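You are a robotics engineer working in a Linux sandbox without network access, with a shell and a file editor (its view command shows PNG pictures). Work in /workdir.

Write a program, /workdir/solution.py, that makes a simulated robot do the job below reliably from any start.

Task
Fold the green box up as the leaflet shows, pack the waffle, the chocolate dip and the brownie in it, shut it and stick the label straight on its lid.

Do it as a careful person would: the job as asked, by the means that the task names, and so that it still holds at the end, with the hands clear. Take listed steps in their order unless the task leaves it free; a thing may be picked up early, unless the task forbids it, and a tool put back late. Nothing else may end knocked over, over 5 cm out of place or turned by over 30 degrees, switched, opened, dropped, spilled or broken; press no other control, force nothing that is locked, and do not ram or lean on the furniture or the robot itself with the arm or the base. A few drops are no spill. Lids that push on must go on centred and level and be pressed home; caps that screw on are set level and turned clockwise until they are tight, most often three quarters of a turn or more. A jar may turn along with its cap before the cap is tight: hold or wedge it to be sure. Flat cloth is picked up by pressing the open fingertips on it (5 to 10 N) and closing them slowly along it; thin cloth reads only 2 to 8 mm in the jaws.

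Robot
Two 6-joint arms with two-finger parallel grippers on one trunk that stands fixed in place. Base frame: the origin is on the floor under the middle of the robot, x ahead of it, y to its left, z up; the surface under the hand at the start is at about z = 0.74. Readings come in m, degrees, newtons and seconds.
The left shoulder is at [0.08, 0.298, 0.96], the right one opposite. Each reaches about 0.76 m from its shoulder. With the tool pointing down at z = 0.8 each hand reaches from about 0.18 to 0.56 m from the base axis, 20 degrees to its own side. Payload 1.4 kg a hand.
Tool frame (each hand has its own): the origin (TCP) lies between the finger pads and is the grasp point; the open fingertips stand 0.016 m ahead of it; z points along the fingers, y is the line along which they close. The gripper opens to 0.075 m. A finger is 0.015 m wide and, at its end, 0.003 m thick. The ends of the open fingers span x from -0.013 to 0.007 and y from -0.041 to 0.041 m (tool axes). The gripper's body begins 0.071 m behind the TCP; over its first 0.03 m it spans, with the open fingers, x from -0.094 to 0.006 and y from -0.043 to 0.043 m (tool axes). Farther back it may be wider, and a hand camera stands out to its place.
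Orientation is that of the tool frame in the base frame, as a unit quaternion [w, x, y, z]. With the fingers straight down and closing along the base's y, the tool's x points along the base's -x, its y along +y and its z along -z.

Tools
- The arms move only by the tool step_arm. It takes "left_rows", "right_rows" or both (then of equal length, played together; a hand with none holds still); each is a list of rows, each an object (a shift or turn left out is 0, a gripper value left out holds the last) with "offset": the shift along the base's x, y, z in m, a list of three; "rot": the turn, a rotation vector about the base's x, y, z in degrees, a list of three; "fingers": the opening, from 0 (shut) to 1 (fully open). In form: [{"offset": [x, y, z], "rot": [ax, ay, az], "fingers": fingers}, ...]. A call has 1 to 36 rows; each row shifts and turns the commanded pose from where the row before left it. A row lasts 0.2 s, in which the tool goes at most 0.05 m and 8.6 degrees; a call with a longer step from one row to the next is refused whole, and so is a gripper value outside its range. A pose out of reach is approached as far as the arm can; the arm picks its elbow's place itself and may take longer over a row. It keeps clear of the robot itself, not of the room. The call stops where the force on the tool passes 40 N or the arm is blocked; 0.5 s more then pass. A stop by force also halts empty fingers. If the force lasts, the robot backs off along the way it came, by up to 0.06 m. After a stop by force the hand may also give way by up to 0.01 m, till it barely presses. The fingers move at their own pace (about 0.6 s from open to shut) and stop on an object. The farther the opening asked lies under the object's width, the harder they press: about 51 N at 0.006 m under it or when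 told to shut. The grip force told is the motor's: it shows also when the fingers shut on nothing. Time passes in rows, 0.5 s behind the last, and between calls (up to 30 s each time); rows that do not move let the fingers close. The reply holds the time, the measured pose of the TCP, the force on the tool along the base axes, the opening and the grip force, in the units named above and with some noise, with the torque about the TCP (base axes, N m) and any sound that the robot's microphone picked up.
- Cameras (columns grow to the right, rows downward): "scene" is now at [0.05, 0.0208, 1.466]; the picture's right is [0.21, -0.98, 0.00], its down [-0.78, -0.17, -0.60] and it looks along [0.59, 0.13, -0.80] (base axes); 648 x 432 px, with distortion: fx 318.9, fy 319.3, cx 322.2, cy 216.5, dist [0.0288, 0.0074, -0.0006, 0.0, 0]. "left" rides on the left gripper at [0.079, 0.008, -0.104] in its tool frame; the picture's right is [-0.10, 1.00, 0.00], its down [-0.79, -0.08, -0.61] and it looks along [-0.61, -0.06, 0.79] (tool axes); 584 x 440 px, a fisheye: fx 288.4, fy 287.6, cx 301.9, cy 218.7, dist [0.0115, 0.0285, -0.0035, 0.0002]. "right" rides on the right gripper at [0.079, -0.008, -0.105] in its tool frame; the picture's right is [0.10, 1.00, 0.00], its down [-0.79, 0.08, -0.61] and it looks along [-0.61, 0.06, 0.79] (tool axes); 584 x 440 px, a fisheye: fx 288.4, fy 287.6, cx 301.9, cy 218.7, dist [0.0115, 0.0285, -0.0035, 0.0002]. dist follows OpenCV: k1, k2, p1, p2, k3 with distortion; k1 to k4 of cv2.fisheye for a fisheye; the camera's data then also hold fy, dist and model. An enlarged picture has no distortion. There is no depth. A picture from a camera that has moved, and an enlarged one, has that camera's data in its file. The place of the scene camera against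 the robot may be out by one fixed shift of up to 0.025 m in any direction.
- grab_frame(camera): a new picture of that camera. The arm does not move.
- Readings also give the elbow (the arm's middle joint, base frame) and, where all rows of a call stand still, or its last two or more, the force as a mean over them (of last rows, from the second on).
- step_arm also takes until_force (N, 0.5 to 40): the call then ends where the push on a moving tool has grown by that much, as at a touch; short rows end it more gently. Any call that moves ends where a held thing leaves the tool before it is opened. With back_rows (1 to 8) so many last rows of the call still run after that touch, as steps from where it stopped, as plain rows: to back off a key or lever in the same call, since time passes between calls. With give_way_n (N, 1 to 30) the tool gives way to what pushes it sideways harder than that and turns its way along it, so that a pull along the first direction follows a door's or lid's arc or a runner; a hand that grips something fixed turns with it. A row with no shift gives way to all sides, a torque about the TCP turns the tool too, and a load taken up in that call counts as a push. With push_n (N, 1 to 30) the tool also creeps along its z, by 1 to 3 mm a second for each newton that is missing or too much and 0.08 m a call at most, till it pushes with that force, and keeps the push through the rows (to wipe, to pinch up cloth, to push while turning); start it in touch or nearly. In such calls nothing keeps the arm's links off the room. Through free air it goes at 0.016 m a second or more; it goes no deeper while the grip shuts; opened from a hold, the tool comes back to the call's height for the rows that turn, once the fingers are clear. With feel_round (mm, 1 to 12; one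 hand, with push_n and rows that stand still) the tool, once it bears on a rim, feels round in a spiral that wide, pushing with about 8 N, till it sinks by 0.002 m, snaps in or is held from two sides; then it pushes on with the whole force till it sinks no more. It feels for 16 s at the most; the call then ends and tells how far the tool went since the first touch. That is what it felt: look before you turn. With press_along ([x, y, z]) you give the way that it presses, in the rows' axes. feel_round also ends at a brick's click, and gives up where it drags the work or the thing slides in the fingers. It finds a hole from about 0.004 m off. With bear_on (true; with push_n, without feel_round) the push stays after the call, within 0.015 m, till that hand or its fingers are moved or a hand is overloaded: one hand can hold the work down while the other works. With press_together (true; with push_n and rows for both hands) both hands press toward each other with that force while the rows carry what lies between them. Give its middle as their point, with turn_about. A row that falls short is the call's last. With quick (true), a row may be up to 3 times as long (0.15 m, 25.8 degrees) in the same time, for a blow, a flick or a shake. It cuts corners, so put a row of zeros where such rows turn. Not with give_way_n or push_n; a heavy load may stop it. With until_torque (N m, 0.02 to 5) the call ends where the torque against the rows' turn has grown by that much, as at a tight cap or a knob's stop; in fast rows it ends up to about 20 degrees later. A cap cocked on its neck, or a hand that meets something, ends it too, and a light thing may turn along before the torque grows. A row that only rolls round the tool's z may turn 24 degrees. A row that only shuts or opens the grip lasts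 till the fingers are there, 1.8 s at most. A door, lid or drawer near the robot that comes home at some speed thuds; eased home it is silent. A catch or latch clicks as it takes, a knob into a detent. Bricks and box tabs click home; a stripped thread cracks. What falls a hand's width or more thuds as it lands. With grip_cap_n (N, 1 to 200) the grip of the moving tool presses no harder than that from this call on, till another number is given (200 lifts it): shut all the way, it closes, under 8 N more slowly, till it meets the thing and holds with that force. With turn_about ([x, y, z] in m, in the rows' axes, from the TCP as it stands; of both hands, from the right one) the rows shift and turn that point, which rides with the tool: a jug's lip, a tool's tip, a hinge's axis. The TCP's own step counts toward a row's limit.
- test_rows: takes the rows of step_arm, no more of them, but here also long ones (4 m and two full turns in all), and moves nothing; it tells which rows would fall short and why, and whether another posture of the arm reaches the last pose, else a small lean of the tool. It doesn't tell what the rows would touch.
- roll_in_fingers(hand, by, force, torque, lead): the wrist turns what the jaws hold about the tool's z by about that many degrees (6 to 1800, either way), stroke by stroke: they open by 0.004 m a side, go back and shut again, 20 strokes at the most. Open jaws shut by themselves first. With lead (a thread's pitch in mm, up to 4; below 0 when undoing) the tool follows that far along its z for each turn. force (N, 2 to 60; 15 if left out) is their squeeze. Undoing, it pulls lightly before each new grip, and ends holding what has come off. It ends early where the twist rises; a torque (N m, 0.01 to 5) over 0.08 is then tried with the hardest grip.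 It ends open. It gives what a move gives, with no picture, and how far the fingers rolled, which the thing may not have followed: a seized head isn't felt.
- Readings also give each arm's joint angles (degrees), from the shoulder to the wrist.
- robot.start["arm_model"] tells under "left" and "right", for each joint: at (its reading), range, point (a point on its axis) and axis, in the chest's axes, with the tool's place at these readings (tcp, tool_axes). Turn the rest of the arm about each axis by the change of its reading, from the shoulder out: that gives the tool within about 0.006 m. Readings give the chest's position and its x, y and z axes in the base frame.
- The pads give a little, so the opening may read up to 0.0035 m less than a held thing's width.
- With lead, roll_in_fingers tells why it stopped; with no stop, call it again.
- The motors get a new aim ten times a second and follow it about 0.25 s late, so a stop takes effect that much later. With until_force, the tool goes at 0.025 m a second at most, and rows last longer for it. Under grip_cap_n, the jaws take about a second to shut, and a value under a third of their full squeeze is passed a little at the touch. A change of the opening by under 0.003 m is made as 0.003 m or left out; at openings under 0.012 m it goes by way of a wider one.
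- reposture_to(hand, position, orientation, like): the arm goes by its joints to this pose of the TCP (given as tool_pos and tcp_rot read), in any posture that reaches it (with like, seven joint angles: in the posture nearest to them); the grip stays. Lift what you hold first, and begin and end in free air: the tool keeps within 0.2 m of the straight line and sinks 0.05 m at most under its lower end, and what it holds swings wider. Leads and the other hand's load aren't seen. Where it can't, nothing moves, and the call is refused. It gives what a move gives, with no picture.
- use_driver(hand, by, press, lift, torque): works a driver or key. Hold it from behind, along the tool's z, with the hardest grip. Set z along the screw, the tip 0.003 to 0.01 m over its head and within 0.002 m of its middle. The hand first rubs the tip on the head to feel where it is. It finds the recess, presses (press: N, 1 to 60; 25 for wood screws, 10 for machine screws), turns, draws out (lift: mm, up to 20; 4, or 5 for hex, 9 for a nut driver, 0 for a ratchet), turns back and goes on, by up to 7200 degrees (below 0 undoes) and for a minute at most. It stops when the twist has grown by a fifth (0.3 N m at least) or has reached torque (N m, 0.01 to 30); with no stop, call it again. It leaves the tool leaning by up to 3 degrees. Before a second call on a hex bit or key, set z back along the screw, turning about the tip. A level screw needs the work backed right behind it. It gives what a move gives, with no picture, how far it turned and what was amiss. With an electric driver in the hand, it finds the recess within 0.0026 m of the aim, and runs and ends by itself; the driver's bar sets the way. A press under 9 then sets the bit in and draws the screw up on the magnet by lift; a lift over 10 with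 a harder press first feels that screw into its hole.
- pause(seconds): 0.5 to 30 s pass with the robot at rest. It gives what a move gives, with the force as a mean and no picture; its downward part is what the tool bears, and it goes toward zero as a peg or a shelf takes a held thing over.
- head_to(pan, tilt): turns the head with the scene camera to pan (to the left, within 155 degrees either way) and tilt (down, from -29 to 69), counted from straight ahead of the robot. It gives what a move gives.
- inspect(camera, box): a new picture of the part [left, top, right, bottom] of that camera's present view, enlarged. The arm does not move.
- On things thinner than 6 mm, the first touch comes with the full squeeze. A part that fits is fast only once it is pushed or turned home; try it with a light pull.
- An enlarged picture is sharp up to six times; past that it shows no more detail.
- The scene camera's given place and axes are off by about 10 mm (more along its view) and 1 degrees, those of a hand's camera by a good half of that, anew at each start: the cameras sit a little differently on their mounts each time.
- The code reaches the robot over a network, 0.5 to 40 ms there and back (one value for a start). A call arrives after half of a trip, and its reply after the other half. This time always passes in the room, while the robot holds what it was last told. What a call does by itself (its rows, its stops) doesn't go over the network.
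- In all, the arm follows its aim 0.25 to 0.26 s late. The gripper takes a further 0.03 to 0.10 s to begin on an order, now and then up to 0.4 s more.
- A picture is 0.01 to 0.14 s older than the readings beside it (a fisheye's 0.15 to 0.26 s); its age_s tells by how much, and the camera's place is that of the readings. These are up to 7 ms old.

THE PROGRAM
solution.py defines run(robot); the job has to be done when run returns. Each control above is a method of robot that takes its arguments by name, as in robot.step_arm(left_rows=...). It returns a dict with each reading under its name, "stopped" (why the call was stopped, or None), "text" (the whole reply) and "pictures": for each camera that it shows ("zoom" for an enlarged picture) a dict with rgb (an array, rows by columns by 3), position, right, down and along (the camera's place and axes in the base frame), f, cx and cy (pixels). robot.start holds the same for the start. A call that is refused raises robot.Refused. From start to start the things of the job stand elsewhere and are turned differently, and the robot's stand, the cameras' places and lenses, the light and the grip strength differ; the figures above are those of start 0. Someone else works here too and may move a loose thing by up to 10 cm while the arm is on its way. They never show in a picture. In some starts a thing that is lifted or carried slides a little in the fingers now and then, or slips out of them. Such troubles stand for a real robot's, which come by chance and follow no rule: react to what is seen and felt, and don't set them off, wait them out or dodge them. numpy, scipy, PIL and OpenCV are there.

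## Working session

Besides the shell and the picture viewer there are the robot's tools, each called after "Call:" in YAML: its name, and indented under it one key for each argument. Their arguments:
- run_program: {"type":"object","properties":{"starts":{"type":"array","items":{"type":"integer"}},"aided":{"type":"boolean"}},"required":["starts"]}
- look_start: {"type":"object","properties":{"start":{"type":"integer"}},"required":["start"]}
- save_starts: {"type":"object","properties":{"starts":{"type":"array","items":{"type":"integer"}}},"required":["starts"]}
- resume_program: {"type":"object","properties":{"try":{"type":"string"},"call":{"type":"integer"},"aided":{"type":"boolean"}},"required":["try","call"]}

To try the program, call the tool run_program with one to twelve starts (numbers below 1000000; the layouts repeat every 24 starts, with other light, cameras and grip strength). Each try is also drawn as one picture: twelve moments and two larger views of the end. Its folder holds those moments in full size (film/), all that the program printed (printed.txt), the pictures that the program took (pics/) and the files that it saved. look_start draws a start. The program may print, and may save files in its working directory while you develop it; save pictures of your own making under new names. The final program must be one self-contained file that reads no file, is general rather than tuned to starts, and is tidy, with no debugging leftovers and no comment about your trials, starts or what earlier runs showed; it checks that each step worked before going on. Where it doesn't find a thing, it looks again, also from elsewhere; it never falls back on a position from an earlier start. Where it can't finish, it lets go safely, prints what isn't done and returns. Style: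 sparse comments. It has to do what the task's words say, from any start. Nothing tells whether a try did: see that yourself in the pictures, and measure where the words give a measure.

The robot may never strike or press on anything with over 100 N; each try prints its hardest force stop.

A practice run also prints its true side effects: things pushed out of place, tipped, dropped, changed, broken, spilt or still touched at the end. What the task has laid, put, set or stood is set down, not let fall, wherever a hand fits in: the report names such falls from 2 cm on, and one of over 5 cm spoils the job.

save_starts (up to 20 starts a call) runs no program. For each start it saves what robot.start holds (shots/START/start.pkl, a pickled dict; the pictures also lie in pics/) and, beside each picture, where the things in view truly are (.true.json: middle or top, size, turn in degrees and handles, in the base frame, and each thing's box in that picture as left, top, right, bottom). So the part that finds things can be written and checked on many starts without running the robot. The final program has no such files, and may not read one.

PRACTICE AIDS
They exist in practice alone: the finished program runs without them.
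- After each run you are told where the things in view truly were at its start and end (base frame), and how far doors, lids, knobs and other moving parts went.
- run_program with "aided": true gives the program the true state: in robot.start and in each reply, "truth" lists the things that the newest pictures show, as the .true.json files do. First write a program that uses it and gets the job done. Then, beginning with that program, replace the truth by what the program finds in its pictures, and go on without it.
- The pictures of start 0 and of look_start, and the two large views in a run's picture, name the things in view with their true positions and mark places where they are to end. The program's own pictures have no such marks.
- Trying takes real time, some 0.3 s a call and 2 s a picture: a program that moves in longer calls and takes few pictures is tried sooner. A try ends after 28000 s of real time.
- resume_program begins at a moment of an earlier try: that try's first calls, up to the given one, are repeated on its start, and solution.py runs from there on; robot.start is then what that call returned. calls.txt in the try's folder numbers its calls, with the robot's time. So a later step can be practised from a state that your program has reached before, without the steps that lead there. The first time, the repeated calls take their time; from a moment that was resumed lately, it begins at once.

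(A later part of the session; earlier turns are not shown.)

```bash
cd /workdir; cat src/30_calib.py src/50_job.py src/55_slide.py src/57_layout.py exp/aid.py
```

```text
# ---------------------------------------------------------------- finding the blank, calibrating

def find_blank(view):
    """Rough pose of the flat blank, and how well its outline matches."""
    cell = 0.005
    xs, ys = np.arange(-0.2, 1.15, cell), np.arange(-0.85, 0.85, cell)
    grid = np.stack([*np.meshgrid(xs, ys), np.full((len(ys), len(xs)), TABLE)], -1)
    pixels = view.project(grid)
    green = ((view.sample(view.greenness, pixels) > 0.17) & view.within(pixels)).astype(np.float32)
    half, best = 66, (-1, None)
    for yaw in range(0, 360, 4):
        shape = np.zeros((2 * half + 1,) * 2, np.uint8)
        for _, _, _, outline in PANELS.values():
            cv2.fillPoly(shape, [np.round((outline @ rz(yaw).T)[:, :2] / cell + half).astype(np.int32)], 1)
        rim = cv2.dilate(shape, np.ones((9, 9), np.uint8)) - shape
        score = cv2.matchTemplate(green, shape.astype(np.float32) - rim, cv2.TM_CCORR) / shape.sum()
        row, col = np.unravel_index(score.argmax(), score.shape)
        if score[row, col] > best[0]:
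            best = score[row, col], pose([xs[col + half], ys[row + half], TABLE + CARD], rz(yaw))
    return best[1], best[0]


def outline_points(view, T, B, reach):
    """Where the blank's outline shows in the picture, near where it is expected."""
    P = apply(B, EDGE_POINT[EDGE_OPEN])
    p = view.project(P, T)
    along = view.project(P + 1e-3 * EDGE_ALONG[EDGE_OPEN] @ B[:3, :3].T, T) - p
    outward = view.project(P + 1e-3 * EDGE_OUT[EDGE_OPEN] @ B[:3, :3].T, T) - p
    n = np.c_[-along[:, 1], along[:, 0]] / (np.linalg.norm(along, axis=1, keepdims=True) + 1e-9)
    n *= np.sign(np.sum(n * outward, 1))[:, None]
    s = np.arange(-reach - 3, reach + 3.01, 0.5)
    scan = p[:, None] + n[:, None] * s[None, :, None]
    green, hue, light = (view.sample(layer, scan) for layer in (view.green, view.greenness, view.light))
    fall = green[:, 4:-8] - green[:, 8:-4]
    onto_table = (hue[:, :-12] > 0.15) & (hue[:, 12:] < 0.12) & (light[:, 12:] > 0.75 * light[:, :-12])
    i = np.argmax(fall * onto_table, 1)
    k = np.arange(len(P))
    good = (fall[k, i] > 5) & onto_table[k, i] & view.within(p, 6) & (i > 0) & (i < fall.shape[1] - 1)
    i = np.clip(i, 1, fall.shape[1] - 2)
    a, b, c = fall[k, i - 1], fall[k, i], fall[k, i + 1]
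    offset = s[6:-6][i] + 0.5 * np.clip(0.5 * (a - c) / np.minimum(a - 2 * b + c, -1e-6), -1, 1)
    return EDGE_POINT[EDGE_OPEN][good], (p + n * offset[:, None])[good], n[good]


def camera_from_blank(view, B, reaches=(30, 20, 10, 5, 3, 2)):
    """The camera's pose in the blank's frame, or None."""
    T = view.T
    for reach in reaches:
        P, seen, n = outline_points(view, T, B, reach)
        if len(P) < 60:
            return None
        P = apply(B, P)
        fit = least_squares(lambda x: np.r_[np.sum((view.project(P, nudge(T, x)) - seen) * n, 1), x * reach * 4],
                            np.zeros(6), loss="cauchy", f_scale=max(0.5, reach / 5), x_scale=[1, 1, 1, 4, 4, 4])
        T = nudge(T, fit.x)
    return inv(B) @ T if len(P) > 120 and np.median(np.abs(fit.fun)) < 0.35 else None


TIP_SEEN = np.array([[0.0042, -0.0393, 0.016], [0.0042, 0.0393, 0.016]])


def fingertips(views, mount):
    """The two open fingertips' pixels in a hand camera."""
    light = np.median([v.light for v in views], 0)
    tips = []
    for guess in views[0].project(TIP_SEEN, mount):
        x, y = np.round(guess).astype(int)
        patch = cv2.resize(light[y - 28:y + 29, x - 28:x + 29], None, fx=4, fy=4, interpolation=cv2.INTER_CUBIC)
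        dark = (patch < (np.percentile(patch, 3) + np.percentile(patch, 60)) / 2).astype(np.uint8)
        count, labels, stats, _ = cv2.connectedComponentsWithStats(dark)
        if count < 2:
            return None
        rows, cols = np.nonzero(labels == 1 + stats[1:, cv2.CC_STAT_AREA].argmax())
        if rows.min() < 4:
            return None
        tips.append((np.array([cols[rows < rows.min() + 6].mean(), rows.min() - 0.5]) + 0.5) / 4 - 0.5 + [x - 28, y - 28])
    return np.array(tips)


def calibrate(arms, sights, tips, scene_in_blank, scene_given, B):
    """Fit both arms' joint offsets, bases and camera mounts, and the blank's place, to the sights of the blank."""
    flex = {arm: [arm.flex(q, way) for q, way, _, _ in sights[arm]] for arm in arms}

    def unpack(x):
        blank = pose(B[:3, 3] + [x[0], x[1], 0], expm([0, 0, x[2]]) @ B[:3, :3])
        parts = []
        for arm, y in zip(arms, x[3:].reshape(2, 18)):
            shoulder = pose(arm.chain.points[1])
            parts.append((y[:6], nudge(shoulder, y[6:12]) @ inv(shoulder), nudge(arm.mount, y[12:]), y))
        return blank, parts

    def difference(A, C):
        return np.r_[(A[:3, 3] - C[:3, 3]) * 1000, logm(A[:3, :3] @ C[:3, :3].T) * 180]

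    def residuals(x):
        blank, parts = unpack(x)
        r = [difference(blank @ scene_in_blank, scene_given) * [0.05, 0.05, 0.05, 0.2, 0.2, 0.2]]
        for arm, (offsets, base, mount, y) in zip(arms, parts):
            for (q, _, seen, _), bend in zip(sights[arm], flex[arm]):
                r.append(difference(base @ arm.chain.fk(q + offsets + bend) @ mount, blank @ seen))
            if tips[arm] is not None:
                r.append((sights[arm][0][3].project(TIP_SEEN, mount) - tips[arm]).ravel())
            r.append(y * np.repeat([30, 30, 120, 60, 70, 70], 3))
        return np.concatenate(r)

    fit = least_squares(residuals, np.zeros(39), loss="soft_l1", x_scale=0.01)
    blank, parts = unpack(fit.x)
    for arm, (offsets, base, mount, _) in zip(arms, parts):
        arm.offsets, arm.base, arm.mount = offsets, base, mount
        arm.goal = arm.true_pose(arm.aim)
    return blank, fit


def slid(B, x):
    return pose(B[:3, 3] + [x[0], x[1], 0], expm([0, 0, x[2]]) @ B[:3, :3])


def fit_flat(view, B, reaches=(20, 10, 5, 3)):
    """The flat blank's place on the table, refined from its outline; None if it isn't there."""
    for reach in reaches:
        P, seen, n = outline_points(view, view.T, B, reach)
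        if len(P) < 60:
            return None
        fit = least_squares(lambda x: np.sum((view.project(apply(slid(B, x), P)) - seen) * n, 1),
                            np.zeros(3), loss="cauchy", f_scale=max(0.5, reach / 5), x_scale=[1, 1, 5])
        B = slid(B, fit.x)
    return B if np.median(np.abs(fit.fun)) < 1.0 else None
# ---------------------------------------------------------------- the job

def tool(tip, along, camera):
    """Tool pose with the fingertips at tip, the fingers along `along` and the camera's side toward `camera`."""
    z = unit(along)
    x = unit(np.asarray(camera, float) - z * np.dot(camera, z))
    R = np.array([x, np.cross(z, x), z]).T
    return pose(np.asarray(tip, float) - R @ TIP, R)


def mm(*values):
    return np.array(values, float) / 1000


class Cell(Rig):
    """The robot with its cameras."""

    def __init__(self, robot):
        super().__init__(robot)
        self.scene_fix = np.eye(4)
        self.B = None
        self.angles = {}

    def force(self, *newtons):
        return self.B[:3, :3] @ np.array(newtons, float)

    def rest_pose(self, arm):
        return pose([0.24, -0.47 * arm.side, 0.99], rz(-25 * arm.side) @ DOWN)

    def obstacles(self):
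        return cKDTree(box_points(self.B, self.angles))

    def transit(self, arm, first, last):
        """Poses from here to `first`, and on to `last` by a way that keeps the arm off the box's raised panels."""
        if self.B is None:
            return [arm.true_pose(q) for q in arm.route([first, last])]
        obstacles = self.obstacles()
        A, C = first[:3, 3], last[:3, 3]
        near, out = min(A[0], C[0], self.B[0, 3]), -arm.side * max(-arm.side * A[1], -arm.side * C[1])
        ways = [[]] + [[pose([max(near - back, 0.28), out - arm.side * wide, max(A[2], C[2]) + up], blend(first, last, s)[:3, :3])]
                       for back, wide, up in ((0.03, 0, 0), (0.07, 0.04, 0.02), (0.11, 0.09, 0.04)) for s in (1, 0)]
        ways += [[shifted(first, [-back, 0, up]), shifted(last, [-back, 0, up])] for back, up in ((0.04, 0.03), (0, 0.07))]
        inner = min(A, C, key=lambda p: np.linalg.norm(p - self.B[:3, 3]))
        ways += [[pose(np.maximum(inner + self.force(arm.side * wide, -back, up), [0.28, -1, 0]), blend(first, last, s)[:3, :3])]
                 for back, up in ((0.07, 0), (0.12, 0.02)) for wide in (0.1, 0.17, 0.03) for s in (0.5, inner is C)]
        best = -np.inf, None
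        for via in ways:
            path = arm.route([first, *via, last])
            start = np.argmin([gap(arm.true_pose(q), first) @ np.array([1, 0.001]) for q in path])
            rooms = np.array([arm.room(q, obstacles) for q in path[start:]])
            spare = (rooms - np.minimum(0.018, np.minimum(rooms[0], rooms[-1]) - 0.004)).min()
            best = max(best, (spare, path), key=lambda b: b[0])
            if spare >= 0:
                break
        self.trace_route(arm, [w is via for w in ways].index(True), best[0], rooms)
        return [arm.true_pose(q) for q in best[1]]

    def park(self, arms=None, fingers=None):
        self.play({arm: self.transit(arm, lifted(arm.goal, 0.16), self.rest_pose(arm)) for arm in arms or self.arms}, fingers)

    def approach(self, arm, T, fingers, clear=0.11, tolerance=0.0015):
        """Up, across at a height of `clear` over the table, and down to T, slowly at the end."""
        path = self.transit(arm, lifted(arm.goal, clear), lifted(raised(T, 0.025), clear))
        path += line(path[-1], raised(T, 0.025), 0.04, 7) + line(raised(T, 0.025), T, 0.006)
        self.play({arm: path}, fingers, {arm: np.zeros(3)})
        if tolerance:
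            self.settle([arm], tolerance)

    def release(self, arm, opening=0.022, back=0.09):
        """Takes the load off, opens the jaws a little more and draws the hand back along the fingers."""
        arm.contact = TIP
        self.play({arm: [arm.T] * 3}, loads={arm: np.zeros(3)})
        if opening:
            self.grip(arm, min(1.0, (arm.width + opening) / OPEN), grip_cap_n=200)
        self.go({arm: arm.goal @ pose([0, 0, -back])})

    def trying(self, step, *args):
        """Does a step; where it is stopped or out of reach, the hands that made it draw back."""
        busy = [arm for arm in args if isinstance(arm, Arm)] or self.arms
        try:
            step(*args)
            return True
        except Trouble as trouble:
            note("trying", trouble)
            for arm in busy:
                for back in (0.06, 0.03):
                    with suppress(Trouble):
                        self.release(arm, 0.012, back)
                        break
            return False

    def scene(self):
        view = View(self.robot.grab_frame(camera="scene")["pictures"]["scene"])
        view.T = self.scene_fix @ view.T
        return view

    def zoom(self, points, margin=12):
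        """An enlarged scene picture of these points."""
        pixels = self.wide.project(points)
        low = np.maximum(pixels.min(0) - margin, 0)
        high = np.minimum(pixels.max(0) + margin, self.wide.size - 1)
        view = View(self.robot.inspect(camera="scene", box=[int(v) for v in (*low, *high)])["pictures"]["zoom"])
        view.T = self.scene_fix @ view.T
        return view

    def hand_view(self, arm):
        view = View(self.robot.grab_frame(camera=arm.hand)["pictures"][arm.hand])
        view.T = arm.T @ arm.mount
        return view

    def sight_poses(self, arm, B):
        """Varied poses from which the hand's camera sees the blank."""
        rng = np.random.default_rng(3)
        middle = apply(B, mm(0, 50, 0))
        poses = []
        for roll in (-75, -50, -25, 0, 0, 25, 50, 75, 95):
            for _ in range(300):
                R = (rx(arm.side * rng.uniform(-5, 50)) @ ry(rng.uniform(-40, 15))
                     @ rz(arm.side * (roll + rng.uniform(-12, 12))) @ DOWN)
                T = pose([rng.uniform(0.28, 0.48), -arm.side * rng.uniform(-0.06, 0.2), rng.uniform(0.865, 0.90)], R)
                eye = T @ arm.mount
                look = eye[:3, 2]
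                spot = eye[:3, 3] + look * (TABLE - eye[2, 3]) / min(look[2], -0.01)
                if (look[2] < -0.55 and eye[2, 3] > 0.9 and np.linalg.norm(spot - middle) < 0.15
                        and arm.reaches(line(poses[-1] if poses else self.rest_pose(arm), T, 0.1, 25)) is not None):
                    poses.append(T)
                    break
        return poses

    def calibrate(self):
        self.robot.head_to(pan=0, tilt=57)
        self.park(fingers=1.0)
        self.scene_fix = np.eye(4)
        self.wide = self.scene()
        given = self.wide.T
        B, match = find_blank(self.wide)
        scene_in_blank = camera_from_blank(self.wide, B)
        if scene_in_blank is None:
            raise Trouble("the flat box was not found")
        sights, tips = {}, {}
        for arm in self.arms:
            sights[arm] = []
            for T in self.sight_poses(arm, B):
                self.play({arm: line(arm.goal, T, 0.045, 7.5) + [T]})
                view = self.hand_view(arm)
                seen = camera_from_blank(view, B)
                if seen is not None:
                    sights[arm].append((arm.q.copy(), arm.way.copy(), seen, view))
            self.park([arm])
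            tips[arm] = fingertips([s[3] for s in sights[arm]], arm.mount)
        self.B, fit = calibrate(self.arms, sights, tips, scene_in_blank, given, B)
        self.scene_fix = self.B @ scene_in_blank @ inv(given)
        self.wide.T = self.scene_fix @ given
        note("calibrated", [len(s) for s in sights.values()], [t is not None for t in tips.values()], np.median(np.abs(fit.fun)))
# ---------------------------------------------------------------- sliding the blank

HUB = mm(0, 45, 0)
# Near the panels' corners the table holds the blank least against a fingertip that presses on it.
SPOTS = mm(*[(s * u, v, 0) for s in (-1, 1) for u, v in (
    (88, -117), (90, -61), (90, 61), (82, 130), (76, 249), (175, 46), (175, -46), (128, 92), (128, -92), (120, 195))])


def yaw_of(T):
    return np.degrees(np.arctan2(T[1, 0], T[0, 0]))


class Slider(Cell):
    def pressing(self, arm, point):
        return arm.eased(tool(point, (0.1, 0.3 * arm.side, -1), (-1, 0, 0)), np.array([0, -1.0, 0]))

    def drag_tracks(self, poses):
        """Two spots of the blank, well apart, that the left and the right hand can follow through these poses."""
        tracks = np.array([apply(B, SPOTS) for B in poses])
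        costs = []
        for arm in self.arms:
            reach = np.linalg.norm(tracks[..., :2] - arm.chain.points[0, :2], axis=-1)
            costs.append((np.maximum(reach - 0.43, 0) + 5 * np.maximum(max(0.31, self.table_front + 0.025) - tracks[..., 0], 0)
                          + 5 * np.maximum(0.1 - distance(self.feeder, FEEDER, tracks), 0)).max(0) + self.tried)
        apart = tracks[:, :, None] - tracks[:, None]
        cost = (costs[0][:, None] + costs[1] + 3 * np.maximum(0.15 - apart[..., 1].min(0), 0)
                - 0.3 * np.minimum(np.linalg.norm(apart[0], axis=-1), 0.3))
        chosen = list(np.unravel_index(cost.argmin(), cost.shape))
        self.tried[chosen] += 0.008
        return {arm: tracks[:, k] for arm, k in zip(self.arms, chosen)}

    def drag(self, route):
        """Presses two fingertips on the blank and takes it through these poses."""
        tracks = self.drag_tracks([self.B] + through(self.B, route, 0.01, 3))
        paths = {arm: [self.pressing(arm, point) for point in track] for arm, track in tracks.items()}
        first = {arm: path[0] for arm, path in paths.items()}
        self.play({arm: self.transit(arm, lifted(arm.goal, 0.1), raised(T, 0.1)) + [raised(T, 0.06), raised(T, 0.025)]
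                   for arm, T in first.items()}, 0.0, grip_cap_n=200)
        self.go(first, step=0.006)
        down = np.array([0, 0, -12.0])
        self.bear({arm: down for arm in self.arms}, 3)
        start = {arm: -arm.lag * [1, 1, 0] for arm in self.arms}
        lead = dict(start)
        count = len(paths[self.left])
        for k in [*range(1, count, 6), *[count - 1] * 3]:
            self.play({arm: [shifted(T, lead[arm]) for T in path[k:k + 6]] + [shifted(path[k:k + 6][-1], lead[arm])] for arm, path in paths.items()},
                      loads={arm: down + 3.5 * unit(track[k] - track[k - 1]) for arm, track in tracks.items()})
            late = {arm: (arm.lag - lead[arm] + start[arm]) * [1, 1, 0] for arm in self.arms}
            self.trace("dragged %s" % np.round([1000 * np.linalg.norm(v) for v in late.values()]))
            lead = {arm: np.clip(lead[arm] + 0.8 * late[arm], -0.03, 0.03) for arm in self.arms}
            if k + 6 >= count and max(np.linalg.norm(v) for v in late.values()) < 0.003:
                break
        self.play({arm: [arm.T] * 3 + [raised(arm.T, dz) for dz in (0.01, 0.03)] for arm in self.arms},
                  loads={arm: np.zeros(3) for arm in self.arms})
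# ---------------------------------------------------------------- making room

BLANK = np.r_[EDGE_POINT[EDGE_OPEN][::2], grid(np.arange(-0.2, 0.21, 0.04), (-0.03, 0.01, 0.04)),
              grid(np.arange(-0.12, 0.13, 0.04), np.arange(-0.1, 0.23, 0.04))]


def elbow_room(side, wide):
    """Where the fingers work beside the flat blank, in the box frame."""
    return np.r_[grid(side * np.arange(0.24, 0.245 + wide + 0.005, 0.005), np.arange(-0.015, 0.08, 0.015)),
                 grid(side * np.arange(0.15, 0.165 + wide, 0.01), np.arange(-0.15, 0.17, 0.02))]


class Arranger(Packer):
    def choose_place(self):
        """Where the box is folded, packed and shut: lid away from the robot, and far enough from the feeder."""
        x = max(0.422, self.table_front + 0.07)
        for y in np.arange(0.05, 0.22, 0.005):
            self.place = pose([x, y, TABLE + CARD], rz(-90))
            if (distance(self.feeder, FEEDER, apply(self.place, elbow_room(1, 0.048))).min() > 0
                    and distance(self.feeder, FEEDER, apply(self.place, BLANK)).min() > 0.02):
                break
        y = max(0.02, apply(self.feeder, patch(FEEDER, 1))[:, 1].max() + 0.16)
        places = [pose([max(0.438, x) + dx, y, TABLE + CARD], rz(-90)) for dx in (0, 0.015, -0.012, 0.03)]
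        self.last_place = next((B for B in places if self.label_plan(B)), places[0])
        self.packing_place = pose([min(self.last_place[0, 3] + 0.035, 0.485), y + 0.01, TABLE + CARD], rz(-66 + 110 * (y - 0.02)))
        self.open_box = cKDTree(box_points(self.packing_place, UPRIGHT))
        note("places", *(np.round(B[:2, 3] * 1000) for B in (self.place, self.packing_place, self.last_place)))

    def slide_route(self):
        """Poses that take the blank to its place: to a spot with room, round, and on."""
        start, goal = (np.r_[apply(T, HUB)[:2], yaw_of(T)] for T in (self.B, self.place))
        turn = wrap(goal[2] - start[2])
        now = apply(self.B, BLANK)
        room = min(0.02, distance(self.feeder, FEEDER, now).min() - 0.002)
        farthest = max(now[:, 0].max(), apply(self.place, BLANK)[:, 0].max()) + 0.012
        best = np.inf, None
        for by in (turn, turn - 360 * np.sign(turn))[:1 + (abs(turn) > 100)]:
            end = np.r_[goal[:2], start[2] + by]
            routes = [[start, end]] + [[start, (x, y, start[2] + early * by), (x, y, end[2]), end] for early in (0, 0.3)
                                       for x in goal[0] + np.array([-0.03, 0, 0.03]) for y in np.arange(-0.04, 0.22, 0.025)]
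            for route in routes:
                stops = [pose([x, y, TABLE + CARD], rz(yaw)) @ pose(-HUB) for a, b in zip(route, route[1:])
                         for x, y, yaw in np.linspace(a, b, int(np.linalg.norm(np.subtract(b, a) * [50, 50, 0.15])) + 2)[1:]]
                swept = np.array([apply(T, BLANK) for T in stops])
                cost = (len(stops) + 4000 * max(0, room - distance(self.feeder, FEEDER, swept).min())
                        + 3000 * max(0, swept[..., 0].max() - farthest) + 100 * swept[..., 1].max())
                if cost < best[0]:
                    best = cost, stops
        return best[1]

    def needed(self, route):
        return np.concatenate([apply(T, BLANK) for T in route] 
                              + [apply(self.place, elbow_room(-1, 0.022)), apply(self.packing_place, patch(mm(260, 200), 0.03))])

    def arrange(self):
        """Slides the blank to its place, with the food out of its way and where it can be picked up later."""
        self.tried, moves = np.zeros(len(SPOTS)), dict.fromkeys(FOOD, 0)
        for _ in range(30):
            route = self.slide_route()
            taken = self.needed(route)
            blocking = [name for name, F in self.food.items() if distance(F, FOOD[name], taken).min() < 0.005]
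            d, a = gap(self.B, self.place)
            placed = d < 0.009 and a < 3
            if placed and not blocking:
                blocking = [name for name, F in self.food.items() if not self.packing(name, F) and moves[name] < 3]
            if blocking:
                name = max(blocking, key=lambda name: self.food[name][1, 3])
                moves[name] += 1
                self.trying(self.move_aside, name, np.r_[taken, apply(self.B, BLANK)])
                self.park([self.left])
                self.survey()
            elif not placed:
                turned = np.cumsum([gap(A, B)[1] for A, B in zip([self.B] + route, route)])
                self.trying(self.drag, [T for T, by in zip(route, turned) if by <= turned[-1] / (turned[-1] // 62 + 1) + 3])
                self.park()
                self.look_flat()
            else:
                return
        raise Trouble("the flat box can't be brought to a place for folding")
EDGE=[.22,.21,.29,.2,.29,.29,.2,.29,.27,.3,.21,.27,.32,.36,.25,.26,.25,.28,.27,.3,.27,.37,.26,.29]
LAY=[(.43,.09),(.41,.06),(.40,-.06),(.32,0),(.47,-.07),(.42,.04),(.46,.21),(.42,.12),(.39,-.04),(.40,-.03),(.47,.07),(.45,-.02),(.42,-.10),(.55,.03),(.50,-.05),(.46,-.04),(.48,.03),(.48,-.02),(.40,.07),(.46,-.08),(.41,.04),(.44,-.03),(.46,-.01),(.54,-.01)]
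STEPS='calibrate survey choose_place arrange fold_left fold_right lock_sides turn_for_packing pack_food fold_wings shut_lid stick_label'.split()
TALL=[[-200,-160,0],[200,-160,0],[-190,130,260],[190,130,260]]
def things_line():
    return ' '.join('%s%s,%.0f,t%s'%(k[0],np.round(np.array(t['centre'])*1000).astype(int).tolist(),t['yaw'],t['tilt']) for k,t in Dev.truth.items() if k in ('waffle','brownie','chocolate dip','label'))
def record(j,view,tag):
    Dev.k=getattr(Dev,'k',0)+1
    d=dict(tag=tag,rgb=cv2.imencode('.png',view.rgb)[1],view={k:getattr(view,k) for k in ('T','f','c','model','dist','size')},B=j.B,angles=dict(j.angles),truth=Dev.truth,known=dict(Dev.known),call=Dev.n,toff=j.toff,arms=[(a.T,a.width,a.chain.frames(a.q)[1]) for a in j.arms],before=getattr(j,'before',None))
    pickle.dump(d,open('v%03d_%03d.pkl'%(Dev.n,Dev.k),'wb'))
class Aided(Job):
    def trace(j,tag='',arm=None):
        note(tag,things_line() if tag.split(' ')[0] in 'gripped set touch pulled over laid off'.split() or tag=='pushed' else truth_line(),arm_line(j,[arm]) if arm else '')
    def trace_route(j,arm,n,spare,rooms):
        if n or spare<0: note('route',arm.hand,'via',n,'spare %.0f'%(spare*1000),'least %.0f'%(rooms.min()*1000))
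    def mark(j,name): ckpt(j,name)
    def sync(j):
        for n in CREASES: j.angles.setdefault(n,0.0)
        j.before=(j.B,dict(j.angles))
        if not hasattr(j,'toff'):
            j.toff=j.B@inv(true_B()); note('toff',j.toff[:3,3]*1000)
            j.table_front=EDGE[int(np.argmin(np.linalg.norm(np.array(LAY)-Dev.truth['green box']['centre'][:2],axis=1)))]; j.table_left=0.58
        if 'green box' in Dev.truth: j.B=j.toff@true_B()
        for k,n in NAMES.items():
            if k in Dev.known: j.angles[n]=Dev.known[k]['now']
        for s_,side,c in ((-1,'left','L'),(1,'right','R')):
            if side+' outer wall' not in Dev.truth:
                for k,r in ((' wall top',0.068),(' inner wall',0.0748)):
                    if side+k in Dev.truth:
                        x,y,z=apply(inv(j.B)@j.toff,Dev.truth[side+k]['pivot']); j.angles['outer'+c]=np.degrees(np.arctan2(z+0.0008,s_*x-0.1033)); break
    def look(j,*creases):
        P=np.concatenate([apply(T,PANELS[n][3]) for n,T in panel_poses(j.B,j.angles).items()]+[apply(j.B,mm(*TALL)*[1,1,0.6])])
        v=j.zoom(P,8); j.sync(); record(j,v,'look '+' '.join(creases)); note('look',*creases,np.round(j.B[:2,3]*1000),'%.0f'%yaw_of(j.B),' '.join('%s=%.0f%s'%(SHORT[k],j.angles[n],'' if k in Dev.truth else '?') for k,n in NAMES.items() if abs(j.angles[n])>0.6)); Dev.last=v
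    look_flat=look
    def things(j):
        for k in FOOD:
            if k in Dev.truth:
                t=Dev.truth[k]; F=j.toff@pose([*t['centre'][:2],TABLE],rz(t['yaw'])); F[2,3]=TABLE
                if k in j.food and abs(wrap(yaw_of(F)-yaw_of(j.food[k])))>90: F=F@pose(R=rz(180))
                j.food[k]=F
                if distance(j.B,mm(200,120),F[None,:3,3])[0]<0 and j.angles['outerL']>80: j.food.pop(k)
        if 'label' in Dev.truth: t=Dev.truth['label']; j.label=j.toff@pose(t['centre'],rz(t['yaw']))
        if 'label feeder' in Dev.truth: t=Dev.truth['label feeder']; j.feeder=j.toff@pose([*t['centre'][:2],TABLE],rz(t['yaw']))
    def survey(j):
        if not hasattr(j,'food'): j.food={}
        v=j.scene(); j.sync(); j.things(); record(j,v,'survey'); note('survey',things_line())
    def look_closely(j,name):
        v=j.hand_view(j.left); j.things(); record(j,v,'close '+name); return True
    def look_at_label(j,arm):
        v=j.hand_view(arm); j.things(); record(j,v,'close label'); return True
def experiment(j):
    j.attempt=0
    try:
        for name in STEPS[STEPS.index(globals().get('FROM','calibrate')):STEPS.index(globals().get('TO','stick_label'))+1]:
            note('==',name); getattr(j,name)(); ckpt(j,name)
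    except Trouble as e: note('TROUBLE',e,traceback.format_exc().splitlines()[-7::2][:3])
    snap(j,'end',TALL,arms=[])
```

```bash
cd /workdir; cat src/60_fold.py src/80_main.py
```

```text
# ---------------------------------------------------------------- folding

class Folder(Arranger):
    """Moves that fold the box. Places are in mm in the box frame; s is -1 on the left and 1 on the right."""

    def at(self, tip, along, camera=(0, -1, 0), finger=None, width=OPEN):
        """Tool pose; with `finger` (a direction), the tip of the finger on that side goes to `tip`."""
        T = tool(mm(*tip), along, camera)
        if finger is not None:
            T = T @ pose([0, -width / 2 * np.sign(T[:3, 1] @ finger), 0])
        return self.B @ T

    def on_panel(self, name, angles, tip, along, camera):
        return panel_poses(self.B, angles)[name] @ tool(mm(*tip), along, camera)

    def spot(self, name, point, **angles):
        """A point of a panel, in the box frame, with some creases at other angles than they are now."""
        return apply(panel_poses(np.eye(4), {**self.angles, **angles})[name], mm(*point)) * 1000

    def turning(self, T, point, axis, torque):
        """The force at the fingertips that puts this torque on a crease."""
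        axis = self.force(*axis)
        lever = apply(T, TIP) - apply(self.B, mm(*point))
        lever -= axis * (lever @ axis)
        return torque * np.cross(axis, lever) / (lever @ lever)

    def hold(self, arm):
        """Keeps a fingertip pressed on the box's floor, anew if the box has moved under it."""
        spot, along = ((30, 20, 0), (-0.55, 0, -1)) if arm is self.right else ((-18, 16, 0), (0.43, 0.62, -1))

        def press(arm):
            T = self.at(spot, along)
            self.approach(arm, raised(T, 0.007), 0.0, tolerance=None)
            self.go({arm: T}, step=0.003)
            self.bear({arm: [0, 0, -17]})

        for _ in range(4):
            if arm.load[2] < -15 and np.linalg.norm((apply(inv(self.B) @ arm.T, TIP) - mm(*spot))[:2]) < 0.009:
                return
            if arm.load.any():
                self.let_go(arm, 0.02)
            self.trying(press, arm)
            self.look()
        raise Trouble("the box can't be held down")

    def let_go(self, arm, up=0.11):
        self.bear({arm: np.zeros(3)}, 3)
        self.go({arm: raised(arm.goal, up)})

    def edge_stroke(self, arm, crease, v, edge, stages):
        """Catches a side flap's edge with one pad and takes it through stages of (places, inward force).

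        Places are counted outward and up from the crease. At first only friction lifts the edge."""
        s, holder, (x, z) = arm.side, self.other(arm), edge
        hold, harder = holder.load.copy(), min(self.attempt, 2)

        def pad(x, z):
            return arm.eased(self.at((s * (crease + x), v, z), (-s * tan(np.interp(x, [110, 135], [7, 1])), 0, -1),
                                     finger=(s, 0, 0)), self.B[:3, 0])

        def push(points, newtons, step, down=0):
            inward = self.force(-s * newtons, 0, 0)
            self.go({arm: [pad(*p) for p in points]}, step=step,
                    loads={arm: inward - [0, 0, down], holder: hold - 0.45 * inward})

        if z < 16:
            down = 3.5 + 0.7 * harder
            self.approach(arm, pad(x + 10, 5), 1.0, tolerance=0.005)
            push([(x + 9, -2), (x + 6, -3)], 0, 0.003, down)
            push([(x + 2, -3), (x - 2, -3)], 7, 0.003, down)
            push([(x - 3, -3), (x - 4, -3)], 9.5 + harder, 0.003, down - 0.5)
            push([(x - 2, max(7, z)), polar(15, np.hypot(x, z) - 2)], 7 + harder, 0.003)
        else:
            self.approach(arm, pad(x + 14, max(3, z - 22)), 1.0, tolerance=0.005)
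            push([(x - 4, max(3, z - 22))], 3, 0.004)
        for points, newtons in stages:
            points = [p for p in points if p[0] < x - 3]
            if points:
                push(points, newtons if z < 16 else min(newtons, 3), 0.006 if newtons else 0.009)
        return pad

    def crease_back_ear(self, arm):
        pad = self.edge_stroke(arm, 100, 84, polar(self.angles["bear" + "LR"[arm.side > 0]], 56.3), (
            ([polar(a, 52) for a in (20, 28, 36)], 6), ([(34, 31), (26, 31)], 3.5), ([polar(a, 40) for a in (62, 75)], 0.5),
            ([polar(a, 42) for a in range(85, 176, 10)], 0)))
        self.bear({arm: [0, 0, -6]}, 7)
        self.trace("flat", arm)
        self.go({arm: [pad(*polar(a, r)) for a, r in ((160, 44), (130, 46), (100, 50), (80, 60), (80, 90))]},
                step=0.015, loads={arm: np.zeros(3)})

    def lift_front_ear(self, arm):
        pad = self.edge_stroke(arm, 100, -90, polar(self.angles["fear" + "LR"[arm.side > 0]], 56.3), (
            ([polar(a, 52) for a in (20, 24, 28)], 2.8), ([polar(a, 45) for a in (34, 47)], 0), ([polar(47, 45)], 0)))
        self.go({arm: [pad(62, 25), pad(66, 60)]}, step=0.012)

    def lift_front_wall(self, arm):
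        """Takes the raised ear as a handle, bends the front wall up by it and lays the ear flat again."""
        s, name = arm.side, "fear" + "LR"[arm.side > 0]

        def leaning(wall, lean):
            return self.on_panel(name, {"front": wall, name: 55}, (s * 126, -92, -0.8), (-s, tan(lean), 0), (0, -1, 0))

        lean = max((12, 15, 18, 21), key=lambda lean: min(arm.comfort(leaning(wall, lean))[1] for wall in (0, 56)))
        T = leaning(0, lean)
        lower = apply(inv(self.B), apply(T, TIP) - 0.015 * T[:3, 1] * np.sign(T[2, 1])) * 1000

        def under(x, z):
            return shifted(T, self.force(s * (100 + x) - lower[0], 0, z - lower[2]) / 1000)

        self.approach(arm, under(68, 5), 0.4, tolerance=0.003)
        self.go({arm: [under(50, 5), under(40, 8), T]}, step=0.006)
        self.grip(arm, 0.0)
        self.go({arm: [leaning(a, lean) for a in (10, 20, 30, 40, 50, 56, 45, 35, 25)]}, turn=4)
        self.grip(arm, 0.4)
        self.go({arm: arm.goal @ pose([0, 0, -0.045])})

    def flatten_front_ear(self, arm):
        s, name = arm.side, "fear" + "LR"[arm.side > 0]
        wall = self.angles["front"] - 4

        def tip(w):
            p = apply(panel_poses(np.eye(4), {"front": wall, name: w})[name], mm(s * 146, -100, 1)) * 1000
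            return self.at(p, (-s * 0.25, 0, -1))

        self.approach(arm, tip(45), 0.0, tolerance=None)
        self.go({arm: [tip(w) for w in (30, 15, 0, -8, -8, 15, 45)]}, step=0.005)

    def overbend_front_wall(self, arm):
        s = arm.side

        def tip(x, z, lean):
            return self.at((s * 40, -61.6 - x, z), (0, tan(lean), -1), (s, 0, 0))

        def arc(angles, radius, lean, torque):
            path = [tip(*polar(a, radius), lean) for a in angles]
            self.go({arm: path}, step=0.008, loads={arm: self.turning(path[-1], (0, -61.6, 0), (-1, 0, 0), torque)})

        first = self.angles["front"]
        x, z = polar(first, 67.7)
        self.approach(arm, tip(x + 20, max(6, z - 22), 25), 0.0, tolerance=0.004)
        self.go({arm: tip(x - 3, max(6, z - 22), 25)}, step=0.006)
        for angles in ((20, 35), (50, 65), (80, 95), (110, 125)):
            if angles[0] > first - 5:
                arc(angles, 54, 24, 0.3 if angles[0] > 1.6 * first else 0.08)
        arc((135, 145), 56, 15, 0.4)
        for torque in (0.9, 1.15, 1.35, 1.5):
            arc((163,), 56, 15, torque)
            if np.linalg.norm(arm.force) > 30:
                break
        self.bear({arm: arm.load}, 12)
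        self.trace("flat", arm)
        self.go({arm: [tip(*polar(a, 54), 15) for a in (155, 140)]}, step=0.01, loads={arm: np.zeros(3)})
        self.go({arm: [tip(*polar(a, 54), 15) for a in (120, 100, 85)] + [tip(25, 60, 10), tip(25, 100, 10)]}, step=0.015)

    def crease_front_ear(self, arm):
        """Sweeps the upright ear round with a fingertip, low down so that the wall isn't pushed over."""
        s, wall = arm.side, min(self.angles["front"], 86) - 4

        def tip(w, up=0, off=4):
            (c, n), roll = polar(w, 1), np.interp(w, [10, 90], [70, 50])
            front, out = np.interp(w, [0, 40, 100, 150], [0.6, 0.45, 0, -0.3]), np.interp(w, [0, 60, 120, 170], [0, 0.25, 0.3, 0.2])
            ahead, inward = polar(roll, 1)
            z = 11 + up + max(0, 35 * n * np.cos(np.radians(wall)))
            return self.at((s * (100 + 35 * c + off * n), -61.6 + 35 * n - off * c, z), (-s * out, front, -1),
                           (-s * inward, -ahead, -front * ahead - out * inward))

        first = self.angles["fear" + "LR"[s > 0]] - 8
        self.approach(arm, tip(first, off=15), 0.0, tolerance=0.004)
        for last, newtons in ((30, 1), (90, 1.3), (150, 2.2), (180, 2.5)):
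            if last > first:
                c, n = polar(last, newtons)
                self.go({arm: [tip(w) for w in np.linspace(first, last, int(last - first) // 10 + 2)]}, step=0.01,
                        loads={arm: self.force(-s * n, c, 0)})
                first = last
        self.trace("flat", arm)
        self.go({arm: [tip(w, up) for w, up in ((160, 0), (140, 15), (115, 35), (95, 55), (80, 85))]}, step=0.015,
                loads={arm: np.zeros(3)})

    def side_edge(self, side):
        u, _, z = self.spot("inner" + "LR"[side > 0], (side * 242.5, 0, 0))
        return side * u - 103.3, z

    def lift_side(self, arm):
        pad = self.edge_stroke(arm, 103.3, 0, self.side_edge(arm.side), (
            ([(126, 41), (116, 46)], 4), ([(100, 52), (86, 59)], 2), ([polar(45, 102), polar(55, 104)], 0.5),
            ([polar(a, r) for a, r in ((65, 108), (75, 112), (87, 116), (99, 118))], 0)))
        self.bear({arm: np.zeros(3)})
        self.trace("up", arm)
        self.go({arm: [pad(*polar(a, r)) for a, r in ((70, 120), (55, 126), (42, 140), (40, 165), (50, 190))]}, step=0.02)

    def raise_back_wall(self, arm):
        """Pinches the back ear's corner and carries it round: the hand turns with it at first, then the ear pivots between the pads."""
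        s, name, holder = arm.side, "bear" + "LR"[arm.side > 0], self.other(arm)
        first, ear = self.angles["back"], self.angles[name]

        def pinch(wall, lean):
            """The ear is turned in a little on the way, so that the fingers pass the front ear."""
            square, turned = (panel_poses(self.B, {"back": wall, name: w})[name] for w in (90, np.interp(wall, [45, 80], [min(ear, 95), 110])))
            T = tool(apply(square, mm(s * 144, 104, -0.8)), self.force(0, tan(lean), -1), self.force(0, -1, 0))
            return turned @ inv(square) @ T @ pose(mm(-1, 0, 8))

        lean = next((lean for lean in range(12, 30, 2) if arm.comfort(pinch(first, lean))[0][2] > np.radians(49)), 30)
        self.approach(arm, raised(pinch(first, lean), 0.03), 0.6, tolerance=0.002)
        self.go({arm: pinch(first, lean)}, step=0.005, tolerance=0.002)
        if np.linalg.norm(arm.lag) > 0.008:
            raise Stopped("the jaws have missed the back ear")
        self.grip(arm, 0.0, grip_cap_n=22)
        self.bear({holder: [0, 0, -26]}, 2)
        rigid, torque, last = first + 40 - lean, 0.65, first
        for wall in [first + 8, rigid] + [wall for wall in (34, 46, 60, 75, 88) if wall > rigid + 7] + [96]:
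            path = [pinch(w, np.interp(w, [first, rigid], [lean, 39.5])) for w in np.linspace(last, wall, 4)[1:]]
            pull = self.turning(path[-1], (0, 61.6, 0), (1, 0, 0), torque if wall > rigid else 0.3)
            load = pull + 10 * (wall > rigid) * unit(np.cross(self.force(1, 0, 0), pull))
            self.go({arm: path}, step=0.005, loads={arm: load, holder: [*(-0.6 * load[:2]), -28 if wall < 70 else -16]})
            self.trace("wall %d %.2f" % (wall, torque), arm)
            torque, last = np.clip(torque + 8 * (wall > rigid) * arm.lag @ unit(pull), 0.3, 1.1), wall
        self.grip(arm, 0.0, grip_cap_n=40)
        back = hinge(apply(self.B, mm(s * 100, 61.6, 0)), (0, 0, s), np.radians(8))
        self.play({arm: [arm.T] * 2 + line(arm.T, back @ arm.T, turn=3)}, loads={arm: [0, 0, -18], holder: np.zeros(3)})

    def right_front_wall(self, arm):
        def tip(v):
            return self.at((arm.side * 65, v, 45), (-arm.side * 0.2, tan(25), -1), (arm.side, 0, 0))

        self.approach(arm, tip(-90 - 60 * np.cos(np.radians(self.angles["front"]))), 0.0, tolerance=None)
        self.go({arm: tip(-68)}, step=0.006, loads={arm: self.force(0, 2, 0)})
        self.trace("righted", arm)
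        self.go({arm: [tip(-85), raised(tip(-85), 0.05)]}, step=0.012, loads={arm: np.zeros(3)})

    def roll_side(self, arm):
        """One fingertip pushes the side up and over; the other keeps the outer wall upright while the flap goes in."""
        s, c, holder = arm.side, "LR"[arm.side > 0], self.other(arm)
        hold, self.clicks = holder.load * [0, 0, 1], 0

        def tip(a, z, lean, width):
            return self.at((s * a, 18, z), (-s * tan(lean), tan(36), -1), finger=(-s, 0, 0), width=width / 1000)

        def about(centre, radius, angle, lean, width):
            return (*np.add(centre, polar(angle, radius)), lean, width)

        first, (a, z) = self.angles["outer" + c], self.side_edge(s)
        if first + self.angles["top" + c] + self.angles["inner" + c] < 105:
            now = (a + 103.3 + 15, z - 20, 15, 14) if first < 62 else about((108, 0), 112, 75, 27, 54)
            stages = [([about((108, 0), 112, w, np.interp(w, [45, 80], [15, 30]), np.interp(w, [45, 90], [14, 62]))
                        for w in np.linspace(min(first + 8, 80), 90, 6)], 1.5, 0),
                      ([about((104, 68), 43, w, lean, 62) for w, lean in ((105, 34), (120, 40), (135, 45))], 3, 2)]
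        else:
            x, z = polar(first, 68)
            now = (103.3 + max(a + 12, x - 30), max(z - 20, 12) + 49.5, 45, 70)
            stages = [([about(np.add((103.3, 0), polar(w, 52)), 70, 135, 45, 70) for w in np.linspace(first - 5, 84, 5)], 5, 0)]
        # Pressed near its root, the flap bends at the upper crease, which lets the tabs drop later.
        stages += [([(70, 87, 45, 48)], 8, 3), ([(76, 73, 38, 36)], 7, 8), ([(74, 63, 28, 34), (69, 50, 16, 37)], 6, 7),
                   ([(60, 34, 5, 45), (57, 24, -2, 49), (64, 16, -10, 50)], 3, 3)]
        self.approach(arm, tip(*now), now[3] / 1000 / OPEN, clear=0.16, tolerance=None)
        for points, inward, down in stages:
            rows, now = ramp([now] + points, (7, 7, 3, 4)), points[-1]
            self.play({arm: [tip(*row) for row in rows]}, [row[3] / 1000 / OPEN for row in rows],
                      {arm: self.force(-s * inward, 0, -down), holder: hold + self.force(0.5 * s * inward, 0, 0)}, grip_cap_n=200)
            self.trace("roll", arm)
            if arm.lag[2] < -0.022:
                raise Stopped("a finger has landed on the side wall")
        self.bear({arm: [0, 0, -2], holder: hold}, 2)
        self.grip(arm, 0.0, grip_cap_n=35)
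        self.trace("shut", arm)
        if not 0.006 < arm.width < 0.026:
            raise Stopped("the side wall is not between the jaws")
        self.grip(arm, 0.0, grip_cap_n=10)
        self.go({arm: tip(75, 22, 0, 50)}, step=0.004, turn=3, loads={arm: np.zeros(3)})
        self.bear({arm: [0, 0, -13]})
        self.trace("down %s" % self.clicks, arm)
        self.press_ridge(arm)

    def press_ridge(self, arm):
        """Leans the jaws along the double wall till the palm presses its ridge and the tabs go home."""
        def astride(z):
            return self.at((arm.side * 100, 30, z), (0, tan(45), -1))

        self.grip(arm, 0.0, grip_cap_n=5)
        self.go({arm: astride(17)}, step=0.006, turn=3, loads={arm: np.zeros(3)})
        self.trace("leaned %s" % self.clicks, arm)
        arm.contact = PALM
        for newtons in (12, 19, 25, 30):
            self.go({arm: [astride(10)] * 3}, step=0.003, loads={arm: [0, 0, -newtons]})
            self.trace("palm %s" % self.clicks, arm)
            if arm.force[2] > 30:
                break
        self.play({arm: [arm.T] * 3}, loads={arm: [0, 0, -12]})
        self.grip(arm, 0.0, grip_cap_n=30)
# ---------------------------------------------------------------- the whole job

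class Job(Labeller):
    def until(self, step, arm, crease, low, high=360, tries=6, hold=None):
        """Repeats a step, with the other hand holding the box, till this crease is seen between these angles."""
        for self.attempt in range(tries):
            if low < self.angles[crease] < high:
                return
            (hold or self.hold)(self.other(arm))
            self.trying(step, arm)
            self.park([arm])
            self.look(crease)
        if not low < self.angles[crease] < high:
            raise Trouble("the box's %s panel stays at %.0f degrees" % (crease, self.angles[crease]))

    def fold_left(self):
        L, R = self.arms
        self.until(self.crease_back_ear, L, "bearL", 83)
        self.until(self.lift_front_ear, L, "fearL", 9)
        self.until(self.lift_front_wall, L, "front", 15, tries=2)
        self.until(self.flatten_front_ear, L, "fearL", -90, 12)
        self.mark("wall20")
        self.until(self.overbend_front_wall, L, "front", 83)
        self.until(self.crease_front_ear, L, "fearL", 84)
        self.until(self.lift_side, L, "outerL", 22)
        self.let_go(R)
        self.park([R])

    def fold_right(self):
        R = self.right
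        self.until(self.crease_back_ear, R, "bearR", 83)
        self.until(self.crease_front_ear, R, "fearR", 84)
        self.until(self.lift_side, R, "outerR", 22)
        with suppress(Trouble):
            self.until(self.right_front_wall, R, "front", 84, tries=3)

    def lock_side(self, arm):
        """Rolls a side in till both of its tabs are heard to click."""
        for _ in range(4):
            if self.trying(self.roll_side, arm):
                if self.clicks >= 2:
                    return
                self.release(arm, 0.04)
            self.park([arm])
            self.look("outer" + "LR"[arm.side > 0])
        raise Trouble("the %s side is not locked" % arm.hand)

    def lock_sides(self):
        L, R = self.arms
        for _ in range(3):
            self.hold(L)
            gripping = self.trying(self.raise_back_wall, R)
            self.release(L, 0, 0.12)
            self.park([L])
            self.look("back")
            if gripping and self.angles["back"] > 82:
                break
            self.release(R, back=0.07)
            self.park([R])
            self.look("back", "bearR")
        else:
            raise Trouble("the back wall is not up")
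        self.mark("free")
        self.lock_side(L)
        self.release(R, 0.017, 0.07)
        self.park([R])
        self.look("outerR")
        self.mark("left")
        self.lock_side(R)
        self.release(R)
        self.release(L)
        self.park()
        self.look()

    def turn_for_packing(self):
        self.hold_side(self.left)
        self.turn_box(self.left, self.packing_place)
        self.release(self.left)
        self.park()
        self.look()

    def pack_food(self):
        for name in FOOD:
            for _ in range(7):
                self.survey()
                if name not in self.food:
                    break
                if self.packing(name, self.food[name]):
                    self.trying(self.pack, name)
                else:
                    self.trying(self.move_aside, name, apply(self.B, patch(mm(260, 200), 0.03)))
                self.park([self.left])
            else:
                raise Trouble("the %s is not in the box" % name)

    def fold_wing(self, arm):
        if self.angles["wing" + "LR"[arm.side > 0]] < 40:
            self.swing_wing(arm)
            self.park([arm])
            self.look("wing" + "LR"[arm.side > 0])
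        self.squeeze_wing(arm)

    def fold_wings(self):
        L, R = self.arms
        self.hold_side(L)
        self.turn_box(L, self.last_place)
        self.bear({L: [0, 0, -16]})
        self.look()
        self.until(self.fold_wing, R, "wingR", 84, hold=self.hold_side)
        self.release(L)
        self.park([L])
        self.look()
        self.until(self.fold_wing, L, "wingL", 84, hold=self.hold_side)

    def shut_lid(self):
        L, R = self.arms
        for _ in range(3):
            self.hold_side(R)
            if self.trying(self.swing_tuck, L):
                self.release(R)
                if self.trying(self.clasp_lid, R):
                    break
                self.park([R])
                self.release(L, back=0.04)
            self.park([L])
            self.look("lid", "tuck")
        else:
            raise Trouble("the tuck flap is not folded in")
        self.park([L])
        self.mark("clasped")
        self.trying(self.lower_lid, R)
        self.park([R])
        self.look("lid", "tuck")
        for _ in range(3):
            self.trying(self.press_lid, R)
            self.park([R])
            self.look("lid")
            if self.angles["lid"] > 87:
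                return
        raise Trouble("the lid is not shut")

    def stick_label(self):
        self.park()
        self.survey()
        arm, style = self.label_plan(self.B) or (self.right, (40, 45, 1))
        note("label plan", arm.hand, style)
        if not self.peel_label(arm, style):
            raise Trouble("the label was not picked up")
        self.lay_label(arm, style)
        self.park()
        self.survey()
        self.rub_label()
        self.park()
        self.look()

    def work(self):
        for step in (self.calibrate, self.survey, self.choose_place, self.arrange, self.fold_left, self.fold_right,
                     self.lock_sides, self.turn_for_packing, self.pack_food, self.fold_wings, self.shut_lid, self.stick_label):
            step()
            self.mark(step.__name__)
```

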